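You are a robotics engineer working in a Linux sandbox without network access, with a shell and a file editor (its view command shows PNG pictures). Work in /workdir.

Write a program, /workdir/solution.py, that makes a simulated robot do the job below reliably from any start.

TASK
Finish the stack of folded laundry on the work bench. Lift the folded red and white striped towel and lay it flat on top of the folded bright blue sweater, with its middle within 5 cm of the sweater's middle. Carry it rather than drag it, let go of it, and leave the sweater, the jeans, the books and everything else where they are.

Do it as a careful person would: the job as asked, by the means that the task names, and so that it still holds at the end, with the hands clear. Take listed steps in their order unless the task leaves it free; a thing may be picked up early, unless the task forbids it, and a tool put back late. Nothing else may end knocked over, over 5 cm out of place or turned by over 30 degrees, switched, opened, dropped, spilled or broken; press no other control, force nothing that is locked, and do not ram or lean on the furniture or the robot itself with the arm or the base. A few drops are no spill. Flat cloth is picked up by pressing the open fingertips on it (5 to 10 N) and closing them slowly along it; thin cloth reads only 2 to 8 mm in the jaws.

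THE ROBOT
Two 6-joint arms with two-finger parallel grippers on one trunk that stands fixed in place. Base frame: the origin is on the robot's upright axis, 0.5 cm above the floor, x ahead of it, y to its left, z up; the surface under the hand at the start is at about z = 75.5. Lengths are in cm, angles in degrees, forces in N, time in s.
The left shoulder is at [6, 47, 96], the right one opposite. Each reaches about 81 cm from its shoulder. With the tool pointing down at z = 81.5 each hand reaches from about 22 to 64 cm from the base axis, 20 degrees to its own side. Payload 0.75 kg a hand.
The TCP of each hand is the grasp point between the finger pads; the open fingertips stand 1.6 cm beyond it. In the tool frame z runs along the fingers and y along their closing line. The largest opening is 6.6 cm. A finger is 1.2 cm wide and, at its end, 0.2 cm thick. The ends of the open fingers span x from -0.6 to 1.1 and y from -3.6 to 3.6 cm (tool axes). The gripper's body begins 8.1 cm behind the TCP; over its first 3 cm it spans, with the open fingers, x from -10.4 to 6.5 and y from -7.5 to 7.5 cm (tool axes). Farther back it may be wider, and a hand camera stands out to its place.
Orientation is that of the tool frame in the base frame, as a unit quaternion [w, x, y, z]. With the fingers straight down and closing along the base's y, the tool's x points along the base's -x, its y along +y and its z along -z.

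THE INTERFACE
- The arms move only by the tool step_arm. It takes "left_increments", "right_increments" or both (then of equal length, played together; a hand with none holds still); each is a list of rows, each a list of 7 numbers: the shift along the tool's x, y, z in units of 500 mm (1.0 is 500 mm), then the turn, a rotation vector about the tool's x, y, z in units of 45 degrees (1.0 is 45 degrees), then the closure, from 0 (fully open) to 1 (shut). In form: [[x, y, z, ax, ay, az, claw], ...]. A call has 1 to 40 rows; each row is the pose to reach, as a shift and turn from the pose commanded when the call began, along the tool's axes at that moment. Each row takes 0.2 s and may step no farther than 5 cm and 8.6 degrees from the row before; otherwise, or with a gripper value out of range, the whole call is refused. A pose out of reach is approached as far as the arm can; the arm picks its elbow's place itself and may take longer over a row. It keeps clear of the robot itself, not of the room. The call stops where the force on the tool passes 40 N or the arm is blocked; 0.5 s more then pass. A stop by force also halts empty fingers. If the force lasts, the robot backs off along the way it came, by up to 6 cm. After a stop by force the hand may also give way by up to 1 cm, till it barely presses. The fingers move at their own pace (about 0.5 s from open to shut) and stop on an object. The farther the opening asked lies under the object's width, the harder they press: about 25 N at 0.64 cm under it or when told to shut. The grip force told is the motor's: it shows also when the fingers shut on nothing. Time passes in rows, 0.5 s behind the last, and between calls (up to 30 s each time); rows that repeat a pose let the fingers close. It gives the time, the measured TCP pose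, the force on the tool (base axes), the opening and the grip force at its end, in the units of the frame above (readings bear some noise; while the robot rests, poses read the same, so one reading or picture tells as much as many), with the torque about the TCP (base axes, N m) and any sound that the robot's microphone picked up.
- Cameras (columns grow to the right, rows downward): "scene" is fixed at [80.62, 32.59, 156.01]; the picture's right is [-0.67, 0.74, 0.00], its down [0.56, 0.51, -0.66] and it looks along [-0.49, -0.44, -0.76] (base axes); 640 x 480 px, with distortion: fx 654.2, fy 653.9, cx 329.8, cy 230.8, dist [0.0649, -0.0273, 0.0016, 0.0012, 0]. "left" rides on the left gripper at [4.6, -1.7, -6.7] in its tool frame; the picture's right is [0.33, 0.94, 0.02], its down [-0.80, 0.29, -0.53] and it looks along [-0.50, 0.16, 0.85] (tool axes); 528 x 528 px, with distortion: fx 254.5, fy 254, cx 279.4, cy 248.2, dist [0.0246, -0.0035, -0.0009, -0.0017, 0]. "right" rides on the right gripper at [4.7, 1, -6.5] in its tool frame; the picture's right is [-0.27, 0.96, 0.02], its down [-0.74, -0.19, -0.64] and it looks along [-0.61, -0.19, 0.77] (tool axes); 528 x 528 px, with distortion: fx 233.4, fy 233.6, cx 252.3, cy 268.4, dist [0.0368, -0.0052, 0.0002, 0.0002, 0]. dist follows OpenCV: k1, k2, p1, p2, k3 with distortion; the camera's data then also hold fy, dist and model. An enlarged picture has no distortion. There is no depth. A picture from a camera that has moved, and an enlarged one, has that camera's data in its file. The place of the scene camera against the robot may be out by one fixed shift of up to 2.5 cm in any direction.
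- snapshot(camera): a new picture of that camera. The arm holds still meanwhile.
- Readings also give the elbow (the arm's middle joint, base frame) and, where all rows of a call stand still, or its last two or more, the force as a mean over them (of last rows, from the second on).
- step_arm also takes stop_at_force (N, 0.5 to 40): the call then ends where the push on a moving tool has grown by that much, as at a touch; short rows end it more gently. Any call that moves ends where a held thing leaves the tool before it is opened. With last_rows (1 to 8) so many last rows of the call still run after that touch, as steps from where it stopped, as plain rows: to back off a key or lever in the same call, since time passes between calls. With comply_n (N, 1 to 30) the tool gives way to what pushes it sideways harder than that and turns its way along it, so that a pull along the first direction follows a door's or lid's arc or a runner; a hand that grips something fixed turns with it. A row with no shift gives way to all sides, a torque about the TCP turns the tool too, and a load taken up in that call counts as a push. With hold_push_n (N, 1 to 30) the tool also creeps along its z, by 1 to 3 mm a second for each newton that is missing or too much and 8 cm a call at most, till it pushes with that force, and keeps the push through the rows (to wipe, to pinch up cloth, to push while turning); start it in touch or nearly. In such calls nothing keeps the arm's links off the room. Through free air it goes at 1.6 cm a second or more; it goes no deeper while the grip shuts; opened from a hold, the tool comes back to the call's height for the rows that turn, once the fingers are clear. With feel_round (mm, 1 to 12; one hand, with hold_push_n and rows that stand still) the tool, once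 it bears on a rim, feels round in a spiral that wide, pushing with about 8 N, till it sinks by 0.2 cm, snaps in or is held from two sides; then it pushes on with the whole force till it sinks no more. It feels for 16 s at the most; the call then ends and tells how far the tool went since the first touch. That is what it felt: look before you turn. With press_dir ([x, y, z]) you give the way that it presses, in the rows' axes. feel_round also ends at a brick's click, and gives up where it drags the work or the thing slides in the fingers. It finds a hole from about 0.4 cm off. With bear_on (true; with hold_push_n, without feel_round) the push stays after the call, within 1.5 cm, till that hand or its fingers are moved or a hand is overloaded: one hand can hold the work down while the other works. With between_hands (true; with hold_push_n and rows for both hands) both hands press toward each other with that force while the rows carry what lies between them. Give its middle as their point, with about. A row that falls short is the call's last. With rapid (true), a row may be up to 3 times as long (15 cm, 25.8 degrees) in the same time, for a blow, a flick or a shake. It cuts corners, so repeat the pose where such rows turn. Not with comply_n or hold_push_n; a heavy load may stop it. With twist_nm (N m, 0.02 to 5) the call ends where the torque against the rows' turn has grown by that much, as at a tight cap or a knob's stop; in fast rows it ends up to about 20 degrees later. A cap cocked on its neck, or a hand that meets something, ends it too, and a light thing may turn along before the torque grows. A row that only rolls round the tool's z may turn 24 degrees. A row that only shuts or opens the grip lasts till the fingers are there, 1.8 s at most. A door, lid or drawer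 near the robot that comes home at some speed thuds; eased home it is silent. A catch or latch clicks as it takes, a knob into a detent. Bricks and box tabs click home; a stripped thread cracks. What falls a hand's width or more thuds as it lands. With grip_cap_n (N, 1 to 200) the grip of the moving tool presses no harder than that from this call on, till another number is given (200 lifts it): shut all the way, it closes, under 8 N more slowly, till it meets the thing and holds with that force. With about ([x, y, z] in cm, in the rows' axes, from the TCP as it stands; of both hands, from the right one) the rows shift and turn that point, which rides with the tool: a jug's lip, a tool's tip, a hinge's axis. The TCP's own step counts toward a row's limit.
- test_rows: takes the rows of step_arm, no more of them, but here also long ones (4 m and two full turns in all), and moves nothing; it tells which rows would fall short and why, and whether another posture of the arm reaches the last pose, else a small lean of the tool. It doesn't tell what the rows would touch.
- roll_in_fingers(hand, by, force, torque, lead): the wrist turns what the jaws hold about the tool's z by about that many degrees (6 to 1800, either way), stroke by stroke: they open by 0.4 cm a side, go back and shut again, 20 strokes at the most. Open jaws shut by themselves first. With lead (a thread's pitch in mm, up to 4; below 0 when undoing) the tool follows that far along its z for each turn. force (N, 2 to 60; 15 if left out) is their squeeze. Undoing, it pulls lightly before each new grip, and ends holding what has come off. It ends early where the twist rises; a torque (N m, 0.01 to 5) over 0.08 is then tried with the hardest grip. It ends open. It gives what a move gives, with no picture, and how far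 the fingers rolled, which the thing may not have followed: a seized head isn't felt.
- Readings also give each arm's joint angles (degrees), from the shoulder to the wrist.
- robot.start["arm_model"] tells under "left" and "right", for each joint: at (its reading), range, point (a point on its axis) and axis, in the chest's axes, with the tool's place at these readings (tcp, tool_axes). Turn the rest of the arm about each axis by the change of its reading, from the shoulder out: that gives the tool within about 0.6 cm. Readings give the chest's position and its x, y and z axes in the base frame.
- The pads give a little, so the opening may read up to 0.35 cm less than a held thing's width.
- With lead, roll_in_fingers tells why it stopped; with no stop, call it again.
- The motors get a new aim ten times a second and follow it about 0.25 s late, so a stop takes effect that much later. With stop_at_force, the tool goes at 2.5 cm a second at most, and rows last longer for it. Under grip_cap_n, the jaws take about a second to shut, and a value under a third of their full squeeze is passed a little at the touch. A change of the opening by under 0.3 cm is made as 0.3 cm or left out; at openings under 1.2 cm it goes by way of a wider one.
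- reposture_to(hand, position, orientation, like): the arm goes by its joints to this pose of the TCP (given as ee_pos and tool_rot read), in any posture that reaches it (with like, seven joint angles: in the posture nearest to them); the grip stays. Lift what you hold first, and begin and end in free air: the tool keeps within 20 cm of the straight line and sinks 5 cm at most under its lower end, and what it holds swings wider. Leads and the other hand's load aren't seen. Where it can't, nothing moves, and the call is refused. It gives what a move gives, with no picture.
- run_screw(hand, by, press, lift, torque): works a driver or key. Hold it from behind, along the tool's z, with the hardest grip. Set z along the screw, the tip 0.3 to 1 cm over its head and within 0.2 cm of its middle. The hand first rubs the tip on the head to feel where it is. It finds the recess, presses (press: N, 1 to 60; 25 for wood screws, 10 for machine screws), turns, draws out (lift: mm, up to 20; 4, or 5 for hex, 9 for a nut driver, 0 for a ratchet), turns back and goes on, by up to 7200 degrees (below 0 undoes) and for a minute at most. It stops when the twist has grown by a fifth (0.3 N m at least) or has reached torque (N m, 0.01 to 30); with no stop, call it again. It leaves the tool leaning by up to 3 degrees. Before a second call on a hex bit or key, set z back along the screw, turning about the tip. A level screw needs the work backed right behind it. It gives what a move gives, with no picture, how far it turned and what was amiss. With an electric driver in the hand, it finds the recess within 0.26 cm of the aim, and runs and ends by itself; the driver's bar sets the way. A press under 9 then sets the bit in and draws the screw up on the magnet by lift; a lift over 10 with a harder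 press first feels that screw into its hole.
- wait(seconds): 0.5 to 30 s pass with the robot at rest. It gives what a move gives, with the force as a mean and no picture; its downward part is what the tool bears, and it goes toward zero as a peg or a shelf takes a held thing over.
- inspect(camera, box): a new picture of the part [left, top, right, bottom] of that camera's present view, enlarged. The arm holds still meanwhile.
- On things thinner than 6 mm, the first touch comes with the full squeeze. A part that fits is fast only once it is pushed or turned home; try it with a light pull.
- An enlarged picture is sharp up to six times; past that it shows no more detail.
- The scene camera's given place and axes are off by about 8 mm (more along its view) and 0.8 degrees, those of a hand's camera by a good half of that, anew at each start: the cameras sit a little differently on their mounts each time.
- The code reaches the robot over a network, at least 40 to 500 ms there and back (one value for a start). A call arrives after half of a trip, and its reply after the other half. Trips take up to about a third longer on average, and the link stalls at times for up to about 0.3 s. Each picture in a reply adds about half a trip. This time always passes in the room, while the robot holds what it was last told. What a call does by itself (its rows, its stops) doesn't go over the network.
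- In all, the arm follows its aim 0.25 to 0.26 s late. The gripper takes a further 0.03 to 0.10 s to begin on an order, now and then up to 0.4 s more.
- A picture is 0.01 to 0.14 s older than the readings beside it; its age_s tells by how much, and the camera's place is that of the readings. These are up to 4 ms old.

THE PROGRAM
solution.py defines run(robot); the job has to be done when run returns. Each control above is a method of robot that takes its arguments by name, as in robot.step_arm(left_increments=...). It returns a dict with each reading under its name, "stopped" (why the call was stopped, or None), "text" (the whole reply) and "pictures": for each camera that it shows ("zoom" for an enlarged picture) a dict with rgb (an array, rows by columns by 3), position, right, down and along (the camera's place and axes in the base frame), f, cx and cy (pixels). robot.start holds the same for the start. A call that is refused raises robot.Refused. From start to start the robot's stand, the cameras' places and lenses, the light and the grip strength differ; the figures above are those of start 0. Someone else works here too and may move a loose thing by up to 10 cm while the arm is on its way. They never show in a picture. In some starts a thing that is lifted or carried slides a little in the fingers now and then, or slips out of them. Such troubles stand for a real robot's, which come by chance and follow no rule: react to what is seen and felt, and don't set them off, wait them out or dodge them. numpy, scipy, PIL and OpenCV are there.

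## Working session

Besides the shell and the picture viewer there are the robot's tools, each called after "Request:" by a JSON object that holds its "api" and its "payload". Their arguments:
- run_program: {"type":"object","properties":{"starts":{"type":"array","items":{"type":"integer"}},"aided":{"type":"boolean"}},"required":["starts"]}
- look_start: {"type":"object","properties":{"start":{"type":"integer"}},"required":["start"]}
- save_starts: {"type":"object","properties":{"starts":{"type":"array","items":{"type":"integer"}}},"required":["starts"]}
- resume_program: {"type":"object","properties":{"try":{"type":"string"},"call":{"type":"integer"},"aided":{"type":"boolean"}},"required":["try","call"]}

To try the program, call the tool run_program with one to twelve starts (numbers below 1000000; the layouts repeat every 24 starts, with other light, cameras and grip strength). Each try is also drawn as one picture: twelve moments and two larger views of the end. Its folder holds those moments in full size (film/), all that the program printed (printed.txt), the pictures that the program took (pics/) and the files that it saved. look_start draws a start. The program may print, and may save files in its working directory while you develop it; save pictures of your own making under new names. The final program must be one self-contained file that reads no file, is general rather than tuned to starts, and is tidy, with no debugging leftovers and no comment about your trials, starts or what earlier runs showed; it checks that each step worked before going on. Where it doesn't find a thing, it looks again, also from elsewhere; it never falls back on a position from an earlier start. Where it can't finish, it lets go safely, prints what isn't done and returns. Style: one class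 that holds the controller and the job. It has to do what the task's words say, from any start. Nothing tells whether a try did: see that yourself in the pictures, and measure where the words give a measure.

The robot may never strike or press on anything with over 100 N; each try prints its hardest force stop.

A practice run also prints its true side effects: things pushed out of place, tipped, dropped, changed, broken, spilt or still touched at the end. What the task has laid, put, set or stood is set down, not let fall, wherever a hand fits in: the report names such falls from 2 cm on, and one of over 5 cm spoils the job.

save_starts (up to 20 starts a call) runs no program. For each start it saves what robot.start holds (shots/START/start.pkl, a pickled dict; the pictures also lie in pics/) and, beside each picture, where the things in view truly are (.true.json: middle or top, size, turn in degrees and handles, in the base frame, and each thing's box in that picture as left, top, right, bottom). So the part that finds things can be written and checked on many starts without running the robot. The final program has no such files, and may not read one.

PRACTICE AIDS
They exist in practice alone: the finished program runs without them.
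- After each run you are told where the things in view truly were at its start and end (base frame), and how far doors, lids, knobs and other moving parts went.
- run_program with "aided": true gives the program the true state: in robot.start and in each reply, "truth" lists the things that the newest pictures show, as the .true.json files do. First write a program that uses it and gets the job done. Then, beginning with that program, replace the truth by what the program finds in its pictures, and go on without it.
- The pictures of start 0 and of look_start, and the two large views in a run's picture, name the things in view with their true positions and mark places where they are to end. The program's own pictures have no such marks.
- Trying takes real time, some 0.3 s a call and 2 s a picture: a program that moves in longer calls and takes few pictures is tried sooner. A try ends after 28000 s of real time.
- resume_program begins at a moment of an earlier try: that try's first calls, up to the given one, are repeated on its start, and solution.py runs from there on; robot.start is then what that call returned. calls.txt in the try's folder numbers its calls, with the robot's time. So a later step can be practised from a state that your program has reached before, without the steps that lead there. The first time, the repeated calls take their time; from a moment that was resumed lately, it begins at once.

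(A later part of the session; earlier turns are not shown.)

Request:
{"api": "run_program", "payload": {"starts": [1048,1049,1050,1051,1052,1053,1054,1055,1056,1057,1058,1059]}}

```text
start 1048: the program ran to its end; ended at 53 s after 33 calls; force stops 0; side effects: none; picture: runs/033_start1048/film.png
truly, at the start (base frame, cm): folded tea towel middle [48.8, -8.9, 89.6], turned -7.0 degrees; folded sweater middle [51.1, 21.0, 82.7], turned -96.0 degrees; book middle [48.9, -7.9, 87.2], turned 180.0 degrees; book middle [48.9, -7.9, 84.2], turned 0.0 degrees; book middle [48.9, -7.9, 81.2], turned 180.0 degrees; book middle [48.9, -7.9, 78.2], turned 0.0 degrees; folded jeans middle [50.7, 17.0, 78.3], turned -96.0 degrees; recipe card middle [37.7, -31.5, 76.9], turned -87.0 degrees; recipe card middle [29.2, -35.0, 76.9], turned -85.0 degrees; cassette middle [54.3, -24.6, 77.2], turned -140.0 degrees; right bench drawer middle [44.4, -13.0, 65.2], slid to 0.0 (shut 0.0, open 32.0)
truly, at the end (base frame, cm): folded tea towel middle [51.3, 20.9, 86.4], turned -10.0 degrees; folded sweater middle [51.1, 21.0, 82.7], turned -96.0 degrees; recipe card middle [29.2, -35.0, 76.9], turned -85.0 degrees; recipe card middle [37.7, -31.5, 76.9], turned -87.0 degrees; book middle [48.9, -7.9, 87.2], turned 180.0 degrees; book middle [48.9, -7.9, 84.2], turned 0.0 degrees; folded jeans middle [50.7, 17.0, 78.3], turned -96.0 degrees; book middle [48.9, -7.9, 81.2], turned 180.0 degrees; book middle [48.9, -7.9, 78.2], turned 0.0 degrees
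truly, parts that move: right bench drawer slides from 0 (shut) to 320 (open) mm: 0 at the start, 0 to 0 on the way, 0 at the end; disc player play key slides from 0 (shut) to 2 (open) mm: -0 at the start, -0 to -0 on the way, -0 at the end; disc player open catch slides from 0 (shut) to 6 (open) mm: -0 at the start, -0 to -0 on the way, -0 at the end; disc player skip key slides from 0 (shut) to 2 (open) mm: -0 at the start, -0 to -0 on the way, -0 at the end
Done: the towel lies 0.2 cm from the sweater's middle.

start 1049: the program ran to its end; ended at 51 s after 32 calls; force stops 0; side effects: none; picture: runs/033_start1049/film.png
truly, at the start (base frame, cm): folded tea towel middle [46.5, -6.5, 88.1], turned -94.0 degrees; folded sweater middle [46.8, 21.3, 81.3], turned -89.0 degrees; spray trigger middle [54.1, -83.5, 105.8], turned to -0.0 degrees (shut 0.0, open 20.0); crease spray bottle middle [54.1, -87.8, 96.1], turned -103.0 degrees; bandage roll middle [48.9, -93.8, 89.4], turned -87.0 degrees; spray head middle [54.3, -87.3, 98.7], turned -103.0 degrees; sanitiser spray bottle middle [54.2, -94.7, 96.0], turned -109.0 degrees; spray head middle [55.0, -94.0, 98.7], turned -109.0 degrees; spray trigger middle [56.8, -92.6, 105.5], turned to -0.0 degrees (shut 0.0, open 20.0); metal button middle [48.2, -101.3, 87.4], turned -89.0 degrees; folded jeans middle [46.9, 17.3, 76.9], turned -89.0 degrees; radio cassette player middle [65.7, -72.8, 98.3], turned -89.0 degrees; book middle [46.3, -7.2, 85.8], turned -168.0 degrees; recipe card middle [31.3, -41.2, 75.4], turned -97.0 degrees; book middle [46.3, -7.2, 82.8], turned 12.0 degrees; book middle [70.8, -86.1, 96.1], turned -89.0 degrees
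truly, at the end (base frame, cm): folded tea towel middle [46.6, 21.0, 84.9], turned -84.0 degrees; folded sweater middle [46.8, 21.3, 81.3], turned -89.0 degrees; spray trigger middle [54.1, -83.5, 105.8], turned to -0.0 degrees (shut 0.0, open 20.0); crease spray bottle middle [54.1, -87.8, 96.1], turned -103.0 degrees; bandage roll middle [48.9, -93.8, 89.4], turned -87.0 degrees; spray head middle [54.3, -87.3, 98.7], turned -103.0 degrees; sanitiser spray bottle middle [54.2, -94.7, 96.0], turned -109.0 degrees; spray head middle [55.0, -94.0, 98.7], turned -109.0 degrees; spray trigger middle [56.8, -92.6, 105.5], turned to -0.0 degrees (shut 0.0, open 20.0); metal button middle [48.2, -101.3, 87.4], turned -89.0 degrees; radio cassette player middle [65.7, -72.8, 98.3], turned -89.0 degrees; folded jeans middle [46.9, 17.3, 76.9], turned -89.0 degrees; recipe card middle [31.3, -41.2, 75.4], turned -97.0 degrees; book middle [70.8, -86.1, 96.1], turned -89.0 degrees; book middle [46.3, -7.2, 85.8], turned -168.0 degrees; book middle [70.8, -88.4, 95.7], turned -89.0 degrees
truly, parts that move: spray trigger turns from 0 (shut) to 20 (open) degrees: -0 at the start, -0 to -0 on the way, -0 at the end; spray trigger turns from 0 (shut) to 20 (open) degrees: -0 at the start, -0 to -0 on the way, -0 at the end; spray trigger turns from 0 (shut) to 20 (open) degrees: -0 at the start, -0 to -0 on the way, -0 at the end; eject key slides from 0 (shut) to 8 (open) mm: -0 at the start, -0 to -0 on the way, -0 at the end; radio rewind key slides from 0 (shut) to 2 (open) mm: -0 at the start, -0 to -0 on the way, -0 at the end
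Done: the towel lies 0.3 cm from the sweater's middle.

start 1050: the program ran to its end; ended at 62 s after 32 calls; force stops 0; side effects: none; picture: runs/033_start1050/film.png
truly, at the start (base frame, cm): folded tea towel middle [48.8, -9.1, 89.3], turned 13.0 degrees; folded sweater middle [48.3, 17.1, 82.4], turned -88.0 degrees; folded jeans middle [48.4, 13.1, 78.0], turned -88.0 degrees; book middle [49.1, -9.9, 87.0], turned -178.0 degrees; crease spray bottle middle [56.4, -91.9, 97.3], turned -102.0 degrees; bandage roll middle [51.2, -97.9, 90.3], turned -86.0 degrees; book middle [49.1, -9.9, 84.0], turned 2.0 degrees; eject key middle [60.8, -68.9, 90.9], slid to -0.0 (shut 0.0, open 0.8); book middle [49.1, -9.9, 81.0], turned -178.0 degrees; sanitiser spray bottle middle [56.6, -98.8, 97.1], turned -108.0 degrees; book middle [49.1, -9.9, 78.0], turned 2.0 degrees; metal button middle [50.7, -105.4, 88.6], turned -88.0 degrees; radio cassette player middle [67.9, -76.8, 99.4], turned -88.0 degrees; recipe card middle [44.4, -44.8, 76.6], turned -104.0 degrees
truly, at the end (base frame, cm): folded tea towel middle [48.4, 16.1, 86.2], turned 17.0 degrees; folded sweater middle [48.3, 17.1, 82.4], turned -88.0 degrees; crease spray bottle middle [56.4, -91.9, 97.3], turned -102.0 degrees; bandage roll middle [51.2, -97.9, 90.3], turned -86.0 degrees; eject key middle [60.8, -68.9, 90.9], slid to -0.0 (shut 0.0, open 0.8); sanitiser spray bottle middle [56.6, -98.8, 97.1], turned -108.0 degrees; metal button middle [50.7, -105.4, 88.6], turned -88.0 degrees; radio cassette player middle [67.9, -76.8, 99.4], turned -88.0 degrees; folded jeans middle [48.4, 13.1, 78.0], turned -88.0 degrees; recipe card middle [44.4, -44.8, 76.6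], turned -104.0 degrees; book middle [49.1, -9.9, 87.0], turned -178.0 degrees
truly, parts that move: eject key slides from 0 (shut) to 8 (open) mm: -0 at the start, -0 to -0 on the way, -0 at the end; radio rewind key slides from 0 (shut) to 2 (open) mm: -0 at the start, -0 to -0 on the way, -0 at the end; radio volume dial turns from 0 (shut) to 270 (open) degrees: 0 at the start, 0 to 0 on the way, 0 at the end
Done: the towel lies 1.1 cm from the sweater's middle.

start 1051: the program ran to its end; ended at 49 s after 33 calls; force stops 0; side effects: none; picture: runs/033_start1051/film.png
truly, at the start (base frame, cm): folded tea towel middle [43.1, -8.2, 89.1], turned -91.0 degrees; folded sweater middle [44.7, 19.0, 82.3], turned -90.0 degrees; eject key middle [54.3, -67.4, 90.8], slid to -0.0 (shut 0.0, open 0.8); radio rewind key middle [56.9, -68.3, 97.3], slid to -0.0 (shut 0.0, open 0.2); radio volume dial middle [57.9, -67.6, 103.0], turned to 0.0 degrees (shut 0.0, open 270.0); folded jeans middle [44.7, 15.0, 77.9], turned -90.0 degrees; bandage roll middle [43.7, -96.0, 90.5], turned -88.0 degrees; book middle [43.5, -9.4, 86.9], turned -173.0 degrees; recipe card middle [27.1, -40.8, 76.5], turned -95.0 degrees; radio play key middle [61.1, -68.3, 97.3], slid to -0.0 (shut 0.0, open 0.2); radio cassette player middle [61.1, -75.5, 99.3], turned -90.0 degrees; sanitiser spray bottle middle [49.0, -97.1, 97.0], turned -110.0 degrees; book middle [43.5, -9.4, 83.9], turned 7.0 degrees; cassette tray middle [61.1, -71.7, 92.4], slid to 0.03 (shut 0.0, open 8.6); recipe card middle [37.3, -40.9, 76.5], turned -107.0 degrees; radio tuning dial middle [64.3, -67.6, 103.0], turned to 0.0 degrees (shut 0.0, open 280.0)
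truly, at the end (base frame, cm): folded tea towel middle [44.2, 18.3, 86.0], turned -85.0 degrees; folded sweater middle [44.7, 19.0, 82.3], turned -90.0 degrees; eject key middle [54.3, -67.4, 90.8], slid to -0.0 (shut 0.0, open 0.8); radio rewind key middle [56.9, -68.3, 97.3], slid to -0.0 (shut 0.0, open 0.2); radio volume dial middle [57.9, -67.6, 103.0], turned to 0.0 degrees (shut 0.0, open 270.0); bandage roll middle [43.7, -96.0, 90.5], turned -88.0 degrees; recipe card middle [27.1, -40.8, 76.5], turned -95.0 degrees; radio play key middle [61.1, -68.3, 97.3], slid to -0.0 (shut 0.0, open 0.2); radio cassette player middle [61.1, -75.5, 99.3], turned -90.0 degrees; sanitiser spray bottle middle [49.0, -97.1, 97.0], turned -110.0 degrees; cassette tray middle [61.1, -71.7, 92.4], slid to 0.03 (shut 0.0, open 8.6); folded jeans middle [44.7, 15.0, 77.9], turned -90.0 degrees; recipe card middle [37.3, -40.9, 76.5], turned -107.0 degrees; radio tuning dial middle [64.3, -67.6, 103.0], turned to 0.0 degrees (shut 0.0, open 280.0); radio power key middle [65.3, -68.3, 97.3], slid to -0.0 (shut 0.0, open 0.2); book middle [43.5, -9.4, 86.9], turned -173.0 degrees
truly, parts that move: eject key slides from 0 (shut) to 8 (open) mm: -0 at the start, -0 to -0 on the way, -0 at the end; radio rewind key slides from 0 (shut) to 2 (open) mm: -0 at the start, -0 to -0 on the way, -0 at the end; radio volume dial turns from 0 (shut) to 270 (open) degrees: 0 at the start, 0 to 0 on the way, 0 at the end; radio play key slides from 0 (shut) to 2 (open) mm: -0 at the start, -0 to -0 on the way, -0 at the end; cassette tray slides from 0 (shut) to 86 (open) mm: 0.3 at the start, 0.3 to 0.3 on the way, 0.3 at the end; radio tuning dial turns from 0 (shut) to 280 (open) degrees: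 0 at the start, 0 to 0 on the way, 0 at the end; radio power key slides from 0 (shut) to 2 (open) mm: -0 at the start, -0 to -0 on the way, -0 at the end; right bench drawer slides from 0 (shut) to 320 (open) mm: 0 at the start, 0 to 0 on the way, 0 at the end
Done: the towel lies 0.6 cm from the sweater's middle.

start 1052: the program ran to its end; ended at 57 s after 35 calls; force stops 0; side effects: none; picture: runs/033_start1052/film.png
truly, at the start (base frame, cm): folded tea towel middle [48.9, -5.5, 88.9], turned -121.0 degrees; folded sweater middle [51.5, 20.7, 82.0], turned -96.0 degrees; book middle [48.6, -6.1, 86.5], turned 171.0 degrees; book middle [48.6, -6.1, 83.5], turned -9.0 degrees; book middle [48.6, -6.1, 80.5], turned 174.0 degrees; book middle [48.6, -6.1, 77.5], turned -6.0 degrees; folded jeans middle [51.0, 16.8, 77.6], turned -96.0 degrees; recipe card middle [41.3, -34.7, 76.1], turned -96.0 degrees; right bench drawer middle [44.7, -13.2, 64.5], slid to 0.0 (shut 0.0, open 32.0); cassette middle [56.6, -27.9, 76.4], turned -124.0 degrees; recipe card middle [29.0, -38.1, 76.1], turned -105.0 degrees; rubber stamp middle [70.1, -5.5, 79.9], turned -61.0 degrees
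truly, at the end (base frame, cm): folded tea towel middle [51.4, 20.5, 85.7], turned -118.0 degrees; folded sweater middle [51.5, 20.7, 82.0], turned -96.0 degrees; recipe card middle [29.0, -38.1, 76.1], turned -105.0 degrees; recipe card middle [41.3, -34.7, 76.1], turned -96.0 degrees; book middle [48.6, -6.1, 86.5], turned 171.0 degrees; book middle [48.6, -6.1, 83.5], turned -9.0 degrees; book middle [48.6, -6.1, 80.5], turned 174.0 degrees; folded jeans middle [51.0, 16.8, 77.6], turned -96.0 degrees; book middle [48.6, -6.1, 77.5], turned -6.0 degrees; cassette middle [51.6, -43.6, 76.4], turned -88.0 degrees; cassette middle [56.6, -27.9, 76.4], turned -124.0 degrees
truly, parts that move: right bench drawer slides from 0 (shut) to 320 (open) mm: 0 at the start, 0 to 0 on the way, 0 at the end; disc player play key slides from 0 (shut) to 2 (open) mm: -0 at the start, -0 to -0 on the way, -0 at the end; disc player open catch slides from 0 (shut) to 6 (open) mm: -0 at the start, -0 to -0 on the way, -0 at the end
Done: the towel lies 0.4 cm from the sweater's middle.

start 1053: the program ran to its end; ended at 50 s after 32 calls; force stops 0; side effects: none; picture: runs/033_start1053/film.png
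truly, at the start (base frame, cm): folded tea towel middle [46.2, -11.0, 88.9], turned 79.0 degrees; folded sweater middle [46.3, 18.6, 82.1], turned -89.0 degrees; fabric mist bottle middle [47.5, -74.7, 119.3], turned -99.0 degrees; folded jeans middle [46.4, 14.6, 77.7], turned -89.0 degrees; spray trigger middle [54.0, -86.1, 106.6], turned to -0.0 degrees (shut 0.0, open 20.0); spray head middle [47.3, -75.7, 121.6], turned -99.0 degrees; spray head middle [54.1, -89.9, 99.5], turned -103.0 degrees; book middle [46.2, -11.0, 86.6], turned 169.0 degrees; crease spray bottle middle [53.9, -90.4, 96.9], turned -103.0 degrees; book middle [46.2, -11.0, 83.6], turned -9.0 degrees; bandage roll middle [48.7, -96.4, 90.1], turned -87.0 degrees; book middle [46.2, -11.0, 80.6], turned 171.0 degrees; spray head middle [54.9, -96.6, 99.5], turned -109.0 degrees; spray trigger middle [56.7, -95.2, 106.3], turned to -0.0 degrees (shut 0.0, open 20.0); sanitiser spray bottle middle [54.1, -97.3, 96.8], turned -109.0 degrees; book middle [46.2, -11.0, 77.6], turned -9.0 degrees
truly, at the end (base frame, cm): folded tea towel middle [45.9, 18.0, 85.8], turned 89.0 degrees; folded sweater middle [46.3, 18.6, 82.1], turned -89.0 degrees; fabric mist bottle middle [47.5, -74.7, 119.3], turned -99.0 degrees; spray trigger middle [54.0, -86.1, 106.6], turned to -0.0 degrees (shut 0.0, open 20.0); spray head middle [54.1, -89.9, 99.5], turned -103.0 degrees; spray head middle [47.3, -75.7, 121.6], turned -99.0 degrees; crease spray bottle middle [53.9, -90.4, 96.9], turned -103.0 degrees; bandage roll middle [48.7, -96.4, 90.1], turned -87.0 degrees; spray head middle [54.9, -96.6, 99.5], turned -109.0 degrees; spray trigger middle [56.7, -95.2, 106.3], turned to -0.0 degrees (shut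 0.0, open 20.0); sanitiser spray bottle middle [54.1, -97.3, 96.8], turned -109.0 degrees; radio cassette player middle [65.5, -75.3, 99.1], turned -89.0 degrees; wooden tape rack middle [62.0, -79.6, 125.4], turned -89.0 degrees; folded jeans middle [46.4, 14.6, 77.7], turned -89.0 degrees; book middle [46.1, -11.5, 86.6], turned 170.0 degrees
truly, parts that move: spray trigger turns from 0 (shut) to 20 (open) degrees: -0 at the start, -0 to -0 on the way, -0 at the end; spray trigger turns from 0 (shut) to 20 (open) degrees: -0 at the start, -0 to -0 on the way, -0 at the end; spray trigger turns from 0 (shut) to 20 (open) degrees: -0 at the start, -0 to -0 on the way, -0 at the end; right bench drawer slides from 0 (shut) to 320 (open) mm: 0 at the start, 0 to 0 on the way, 0 at the end; left bench drawer slides from 0 (shut) to 320 (open) mm: 0 at the start, 0 to 0 on the way, 0 at the end
Done: the towel lies 1.2 cm from the sweater's middle.

start 1054: the program ran to its end; ended at 53 s after 32 calls; force stops 0; side effects: none; picture: runs/033_start1054/film.png
truly, at the start (base frame, cm): folded tea towel middle [48.8, -9.1, 88.0], turned -109.0 degrees; folded sweater middle [48.6, 17.8, 81.2], turned -88.0 degrees; fabric mist bottle middle [50.1, -75.6, 118.4], turned -98.0 degrees; folded jeans middle [48.7, 13.8, 76.8], turned -88.0 degrees; spray trigger middle [56.6, -86.9, 105.8], turned to -0.0 degrees (shut 0.0, open 20.0); bandage roll middle [51.4, -97.2, 89.1], turned -86.0 degrees; crease spray bottle middle [56.6, -91.2, 96.1], turned -102.0 degrees; spray head middle [56.8, -90.7, 98.6], turned -102.0 degrees; eject key middle [61.0, -68.3, 89.7], slid to -0.0 (shut 0.0, open 0.8); book middle [49.3, -9.2, 85.8], turned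 -178.0 degrees; sanitiser spray bottle middle [56.8, -98.1, 95.9], turned -108.0 degrees; spray head middle [49.9, -76.5, 120.7], turned -98.0 degrees; spray head middle [57.5, -97.4, 98.7], turned -108.0 degrees; spray trigger middle [59.3, -96.0, 105.4], turned to -0.0 degrees (shut 0.0, open 20.0); metal button middle [50.8, -104.8, 87.4], turned -88.0 degrees; book middle [49.3, -9.2, 82.8], turned 2.0 degrees
truly, at the end (base frame, cm): folded tea towel middle [48.4, 17.9, 84.9], turned -113.0 degrees; folded sweater middle [48.6, 17.8, 81.2], turned -88.0 degrees; fabric mist bottle middle [50.1, -75.6, 118.4], turned -98.0 degrees; spray trigger middle [56.6, -86.9, 105.8], turned to -0.0 degrees (shut 0.0, open 20.0); bandage roll middle [51.4, -97.2, 89.1], turned -86.0 degrees; crease spray bottle middle [56.6, -91.2, 96.1], turned -102.0 degrees; spray head middle [56.8, -90.7, 98.6], turned -102.0 degrees; eject key middle [61.0, -68.3, 89.7], slid to -0.0 (shut 0.0, open 0.8); sanitiser spray bottle middle [56.8, -98.1, 95.9], turned -108.0 degrees; spray head middle [49.9, -76.5, 120.7], turned -98.0 degrees; spray head middle [57.5, -97.4, 98.7], turned -108.0 degrees; spray trigger middle [59.3, -96.0, 105.4], turned to -0.0 degrees (shut 0.0, open 20.0); metal button middle [50.8, -104.8, 87.4], turned -88.0 degrees; radio volume dial middle [64.7, -68.3, 102.0], turned to 0.0 degrees (shut 0.0, open 270.0); radio cassette player middle [68.1, -76.1, 98.3], turned -88.0 degrees; book middle [49.3, -9.5, 85.8], turned -178.0 degrees
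truly, parts that move: spray trigger turns from 0 (shut) to 20 (open) degrees: -0 at the start, -0 to -0 on the way, -0 at the end; eject key slides from 0 (shut) to 8 (open) mm: -0 at the start, -0 to -0 on the way, -0 at the end; spray trigger turns from 0 (shut) to 20 (open) degrees: -0 at the start, -0 to -0 on the way, -0 at the end; radio volume dial turns from 0 (shut) to 270 (open) degrees: 0 at the start, 0 to 0 on the way, 0 at the end; spray trigger turns from 0 (shut) to 20 (open) degrees: -0 at the start, -0 to -0 on the way, -0 at the end; right bench drawer slides from 0 (shut) to 320 (open) mm: 0 at the start, 0 to 0 on the way, 0 at the end; left bench drawer slides from 0 (shut) to 320 (open) mm: 0 at the start, 0 to 0 on the way, 0 at the end
Done: the towel lies 1.4 cm from the sweater's middle.

start 1055: the program ran to its end; ended at 50 s after 32 calls; force stops 0; side effects: none; picture: runs/033_start1055/film.png
truly, at the start (base frame, cm): folded tea towel middle [44.8, -10.8, 89.8], turned -159.0 degrees; folded sweater middle [45.2, 18.5, 82.9], turned -91.0 degrees; fabric mist bottle middle [43.0, -74.9, 120.1], turned -101.0 degrees; spray trigger middle [49.1, -86.5, 107.5], turned to -0.0 degrees (shut 0.0, open 20.0); spray head middle [49.0, -90.3, 100.3], turned -105.0 degrees; folded jeans middle [45.2, 14.5, 78.5], turned -91.0 degrees; crease spray bottle middle [48.8, -90.8, 97.7], turned -105.0 degrees; bandage roll middle [43.4, -96.6, 90.8], turned -89.0 degrees; spray head middle [49.5, -97.0, 100.3], turned -111.0 degrees; book middle [44.8, -9.5, 87.4], turned -167.0 degrees; spray trigger middle [51.4, -95.7, 107.1], turned to -0.0 degrees (shut 0.0, open 20.0); sanitiser spray bottle middle [48.8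, -97.7, 97.6], turned -111.0 degrees; book middle [44.8, -9.5, 84.4], turned 13.0 degrees; radio rewind key middle [56.9, -68.9, 97.9], slid to -0.0 (shut 0.0, open 0.2); eject key middle [54.2, -68.1, 91.4], slid to -0.0 (shut 0.0, open 0.8); book middle [44.8, -9.5, 81.4], turned -167.0 degrees
truly, at the end (base frame, cm): folded tea towel middle [44.9, 18.5, 86.6], turned -172.0 degrees; folded sweater middle [45.2, 18.5, 82.9], turned -91.0 degrees; fabric mist bottle middle [43.0, -74.9, 120.1], turned -101.0 degrees; spray trigger middle [49.1, -86.5, 107.5], turned to -0.0 degrees (shut 0.0, open 20.0); spray head middle [49.0, -90.3, 100.3], turned -105.0 degrees; crease spray bottle middle [48.8, -90.8, 97.7], turned -105.0 degrees; bandage roll middle [43.4, -96.6, 90.8], turned -89.0 degrees; spray head middle [49.5, -97.0, 100.3], turned -111.0 degrees; spray trigger middle [51.4, -95.7, 107.1], turned to -0.0 degrees (shut 0.0, open 20.0); sanitiser spray bottle middle [48.8, -97.7, 97.6], turned -111.0 degrees; radio rewind key middle [56.9, -68.9, 97.9], slid to -0.0 (shut 0.0, open 0.2); eject key middle [54.2, -68.1, 91.4], slid to -0.0 (shut 0.0, open 0.8); radio cassette player middle [61.0, -76.2, 99.9], turned -91.0 degrees; wooden tape rack middle [57.3, -80.3, 125.7], turned -91.0 degrees; cassette tray middle [61.0, -72.3, 93.0], slid to 0.03 (shut 0.0, open 8.6); anti-static spray can middle [52.1, -102.0, 91.9], turned -70.0 degrees
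truly, parts that move: spray trigger turns from 0 (shut) to 20 (open) degrees: -0 at the start, -0 to -0 on the way, -0 at the end; spray trigger turns from 0 (shut) to 20 (open) degrees: -0 at the start, -0 to -0 on the way, -0 at the end; radio rewind key slides from 0 (shut) to 2 (open) mm: -0 at the start, -0 to -0 on the way, -0 at the end; eject key slides from 0 (shut) to 8 (open) mm: -0 at the start, -0 to -0 on the way, -0 at the end; cassette tray slides from 0 (shut) to 86 (open) mm: 0.3 at the start, 0.3 to 0.3 on the way, 0.3 at the end; spray trigger turns from 0 (shut) to 20 (open) degrees: -0 at the start, -0 to -0 on the way, -0 at the end; radio volume dial turns from 0 (shut) to 270 (open) degrees: 0 at the start, 0 to 0 on the way, 0 at the end
Done: the towel lies 0.6 cm from the sweater's middle.

start 1056: the program ran to its end; ended at 58 s after 33 calls; force stops 0; side effects: none; picture: runs/033_start1056/film.png
truly, at the start (base frame, cm): folded tea towel middle [51.7, -17.1, 88.4], turned -6.0 degrees; folded sweater middle [51.4, 11.4, 81.5], turned -92.0 degrees; book middle [51.0, -17.6, 86.0], turned 168.0 degrees; book middle [51.0, -17.6, 83.0], turned -12.0 degrees; book middle [51.0, -17.6, 80.0], turned 168.0 degrees; book middle [51.0, -17.6, 77.0], turned -12.0 degrees; recipe card middle [33.5, -47.7, 75.6], turned -90.0 degrees; folded jeans middle [51.2, 7.4, 77.1], turned -92.0 degrees; cassette middle [59.9, -39.1, 76.0], turned -80.0 degrees; recipe card middle [45.3, -50.2, 75.6], turned -90.0 degrees; right bench drawer middle [47.0, -23.0, 64.0], slid to 0.0 (shut 0.0, open 32.0); rubber stamp middle [70.8, -12.2, 79.4], turned -36.0 degrees
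truly, at the end (base frame, cm): folded tea towel middle [51.8, 9.7, 85.2], turned -17.0 degrees; folded sweater middle [51.4, 11.4, 81.5], turned -92.0 degrees; recipe card middle [33.5, -47.7, 75.6], turned -90.0 degrees; book middle [51.0, -17.7, 86.0], turned 168.0 degrees; book middle [51.0, -17.6, 83.0], turned -12.0 degrees; book middle [51.0, -17.6, 80.0], turned 168.0 degrees; recipe card middle [45.3, -50.2, 75.6], turned -90.0 degrees; book middle [51.0, -17.6, 77.0], turned -12.0 degrees; folded jeans middle [51.2, 7.4, 77.1], turned -92.0 degrees
truly, parts that move: right bench drawer slides from 0 (shut) to 320 (open) mm: 0 at the start, 0 to 0 on the way, 0 at the end; disc player play key slides from 0 (shut) to 2 (open) mm: -0 at the start, -0 to -0 on the way, -0 at the end; disc player open catch slides from 0 (shut) to 6 (open) mm: -0 at the start, -0 to -0 on the way, -0 at the end; disc player skip key slides from 0 (shut) to 2 (open) mm: -0 at the start, -0 to -0 on the way, -0 at the end
Done: the towel lies 1.1 cm from the sweater's middle.

start 1057: the program ran to its end; ended at 53 s after 33 calls; force stops 0; side effects: none; picture: runs/033_start1057/film.png
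truly, at the start (base frame, cm): folded tea towel middle [49.6, -8.6, 88.1], turned 47.0 degrees; folded sweater middle [49.6, 18.5, 81.3], turned -88.0 degrees; fabric mist bottle middle [52.5, -74.8, 118.5], turned -98.0 degrees; spray trigger middle [59.2, -86.1, 105.8], turned to -0.0 degrees (shut 0.0, open 20.0); spray head middle [59.4, -89.9, 98.7], turned -102.0 degrees; folded jeans middle [49.8, 14.5, 76.9], turned -88.0 degrees; crease spray bottle middle [59.2, -90.4, 96.1], turned -102.0 degrees; bandage roll middle [54.2, -96.5, 89.4], turned -86.0 degrees; boxed cassette middle [63.3, -78.9, 117.2], turned -178.0 degrees; book middle [50.7, -8.5, 85.8], turned -178.0 degrees; spray head middle [60.3, -96.5, 98.7], turned -108.0 degrees; spray trigger middle [62.1, -95.1, 105.5], turned to -0.0 degrees (shut 0.0, open 20.0); sanitiser spray bottle middle [59.6, -97.3, 96.0], turned -108.0 degrees; eject key middle [63.4, -67.4, 89.8], slid to -0.0 (shut 0.0, open 0.8); book middle [50.7, -8.5, 82.8], turned 2.0 degrees; radio rewind key middle [66.0, -68.1, 96.3], slid to -0.0 (shut 0.0, open 0.2)
truly, at the end (base frame, cm): folded tea towel middle [49.6, 17.9, 85.0], turned 30.0 degrees; folded sweater middle [49.6, 18.5, 81.3], turned -88.0 degrees; fabric mist bottle middle [52.5, -74.8, 118.5], turned -98.0 degrees; spray trigger middle [59.2, -86.1, 105.8], turned to -0.0 degrees (shut 0.0, open 20.0); spray head middle [59.4, -89.9, 98.7], turned -102.0 degrees; crease spray bottle middle [59.2, -90.4, 96.1], turned -102.0 degrees; bandage roll middle [54.2, -96.5, 89.4], turned -86.0 degrees; boxed cassette middle [63.3, -78.9, 117.2], turned -178.0 degrees; spray head middle [60.3, -96.5, 98.7], turned -108.0 degrees; spray trigger middle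 [62.1, -95.1, 105.5], turned to -0.0 degrees (shut 0.0, open 20.0); sanitiser spray bottle middle [59.6, -97.3, 96.0], turned -108.0 degrees; eject key middle [63.4, -67.4, 89.8], slid to -0.0 (shut 0.0, open 0.8); radio rewind key middle [66.0, -68.1, 96.3], slid to -0.0 (shut 0.0, open 0.2); radio volume dial middle [67.0, -67.3, 102.0], turned to 0.0 degrees (shut 0.0, open 270.0); folded jeans middle [49.8, 14.5, 76.9], turned -88.0 degrees; radio cassette player middle [70.5, -75.1, 98.3], turned -88.0 degrees
truly, parts that move: spray trigger turns from 0 (shut) to 20 (open) degrees: -0 at the start, -0 to -0 on the way, -0 at the end; spray trigger turns from 0 (shut) to 20 (open) degrees: -0 at the start, -0 to -0 on the way, -0 at the end; eject key slides from 0 (shut) to 8 (open) mm: -0 at the start, -0 to -0 on the way, -0 at the end; radio rewind key slides from 0 (shut) to 2 (open) mm: -0 at the start, -0 to -0 on the way, -0 at the end; radio volume dial turns from 0 (shut) to 270 (open) degrees: 0 at the start, 0 to 0 on the way, 0 at the end; spray trigger turns from 0 (shut) to 20 (open) degrees: -0 at the start, -0 to -0 on the way, -0 at the end
Done: the towel lies 1.0 cm from the sweater's middle.

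start 1058: the program ran to its end; ended at 60 s after 34 calls; force stops 0; side effects: none; picture: runs/033_start1058/film.png
truly, at the start (base frame, cm): folded tea towel middle [50.9, -7.1, 88.2], turned -89.0 degrees; folded sweater middle [50.5, 21.1, 81.3], turned -89.0 degrees; fabric mist bottle middle [51.2, -72.3, 118.5], turned -99.0 degrees; bandage roll middle [52.3, -94.0, 89.4], turned -87.0 degrees; crease spray bottle middle [57.5, -88.0, 96.2], turned -103.0 degrees; sanitiser spray bottle middle [57.7, -94.9, 96.0], turned -109.0 degrees; metal button middle [51.7, -101.5, 87.5], turned -89.0 degrees; eject key middle [62.2, -65.1, 89.8], slid to -0.0 (shut 0.0, open 0.8); radio rewind key middle [64.9, -65.8, 96.4], slid to -0.0 (shut 0.0, open 0.2); radio volume dial middle [65.9, -65.1, 102.1], turned to 0.0 degrees (shut 0.0, open 270.0); folded jeans middle [50.6, 17.1, 76.9], turned -89.0 degrees; book middle [50.2, -7.2, 85.9], turned 171.0 degrees; radio cassette player middle [69.2, -73.0, 98.4], turned -89.0 degrees; cassette tray middle [69.1, -69.2, 91.4], slid to 0.03 (shut 0.0, open 8.6); radio play key middle [69.1, -65.8, 96.4], slid to -0.0 (shut 0.0, open 0.2); book middle [50.2, -7.2, 82.9], turned -9.0 degrees
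truly, at the end (base frame, cm): folded tea towel middle [49.8, 19.7, 85.0], turned -85.0 degrees; folded sweater middle [50.5, 21.1, 81.3], turned -89.0 degrees; fabric mist bottle middle [51.2, -72.3, 118.5], turned -99.0 degrees; bandage roll middle [52.3, -94.0, 89.4], turned -87.0 degrees; crease spray bottle middle [57.5, -88.0, 96.2], turned -103.0 degrees; sanitiser spray bottle middle [57.7, -94.9, 96.0], turned -109.0 degrees; metal button middle [51.7, -101.5, 87.5], turned -89.0 degrees; eject key middle [62.2, -65.1, 89.8], slid to -0.0 (shut 0.0, open 0.8); radio rewind key middle [64.9, -65.8, 96.4], slid to -0.0 (shut 0.0, open 0.2); radio volume dial middle [65.9, -65.1, 102.1], turned to 0.0 degrees (shut 0.0, open 270.0); radio cassette player middle [69.2, -73.0, 98.4], turned -89.0 degrees; cassette tray middle [69.1, -69.2, 91.4], slid to 0.03 (shut 0.0, open 8.6); radio play key middle [69.1, -65.8, 96.4], slid to -0.0 (shut 0.0, open 0.2); folded jeans middle [50.6, 17.1, 76.9], turned -89.0 degrees
truly, parts that move: eject key slides from 0 (shut) to 8 (open) mm: -0 at the start, -0 to -0 on the way, -0 at the end; radio rewind key slides from 0 (shut) to 2 (open) mm: -0 at the start, -0 to -0 on the way, -0 at the end; radio volume dial turns from 0 (shut) to 270 (open) degrees: 0 at the start, 0 to 0 on the way, 0 at the end; cassette tray slides from 0 (shut) to 86 (open) mm: 0.3 at the start, 0.3 to 0.3 on the way, 0.3 at the end; radio play key slides from 0 (shut) to 2 (open) mm: -0 at the start, -0 to -0 on the way, -0 at the end; right bench drawer slides from 0 (shut) to 320 (open) mm: 0 at the start, 0 to 0 on the way, 0 at the end; disc player play key slides from 0 (shut) to 2 (open) mm: -0 at the start, -0 to -0 on the way, -0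 at the end; left bench drawer slides from 0 (shut) to 320 (open) mm: 0 at the start, 0 to 0 on the way, 0 at the end
Done: the towel lies 1.2 cm from the sweater's middle.

start 1059: the program ran to its end; ended at 69 s after 38 calls; force stops 0; side effects: none; picture: runs/033_start1059/film.png
truly, at the start (base frame, cm): folded tea towel middle [46.1, -8.0, 89.7], turned -78.0 degrees; folded sweater middle [45.4, 18.6, 82.9], turned -89.0 degrees; book middle [45.7, -8.4, 87.4], turned -179.0 degrees; book middle [45.7, -8.4, 84.4], turned 1.0 degrees; folded jeans middle [45.4, 14.6, 78.5], turned -89.0 degrees; book middle [45.7, -8.4, 81.4], turned -179.0 degrees; book middle [45.7, -8.4, 78.4], turned 1.0 degrees; cassette middle [55.9, -26.0, 77.4], turned -70.0 degrees; recipe card middle [27.7, -37.9, 77.1], turned -90.0 degrees; recipe card middle [42.8, -37.2, 77.1], turned -126.0 degrees; sponge middle [74.4, 19.4, 78.6]; disc player play key middle [66.4, -30.6, 81.0], slid to -0.0 (shut 0.0, open 0.2)
truly, at the end (base frame, cm): folded tea towel middle [44.9, 17.4, 86.5], turned -66.0 degrees; folded sweater middle [45.4, 18.6, 82.9], turned -89.0 degrees; recipe card middle [27.7, -37.9, 77.1], turned -90.0 degrees; book middle [45.7, -8.3, 87.4], turned -179.0 degrees; recipe card middle [42.8, -37.2, 77.1], turned -126.0 degrees; book middle [45.7, -8.4, 84.4], turned 1.0 degrees; book middle [45.7, -8.4, 81.4], turned -179.0 degrees; folded jeans middle [45.4, 14.6, 78.5], turned -89.0 degrees; book middle [45.7, -8.4, 78.4], turned 1.0 degrees; cassette middle [55.9, -26.0, 77.4], turned -70.0 degrees
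truly, parts that move: disc player play key slides from 0 (shut) to 2 (open) mm: -0 at the start, -0 to -0 on the way, -0 at the end; disc player open catch slides from 0 (shut) to 6 (open) mm: -0 at the start, -0 to -0 on the way, -0 at the end; disc player skip key slides from 0 (shut) to 2 (open) mm: -0 at the start, -0 to -0 on the way, -0 at the end
Done: the towel lies 1.2 cm from the sweater's middle.
```

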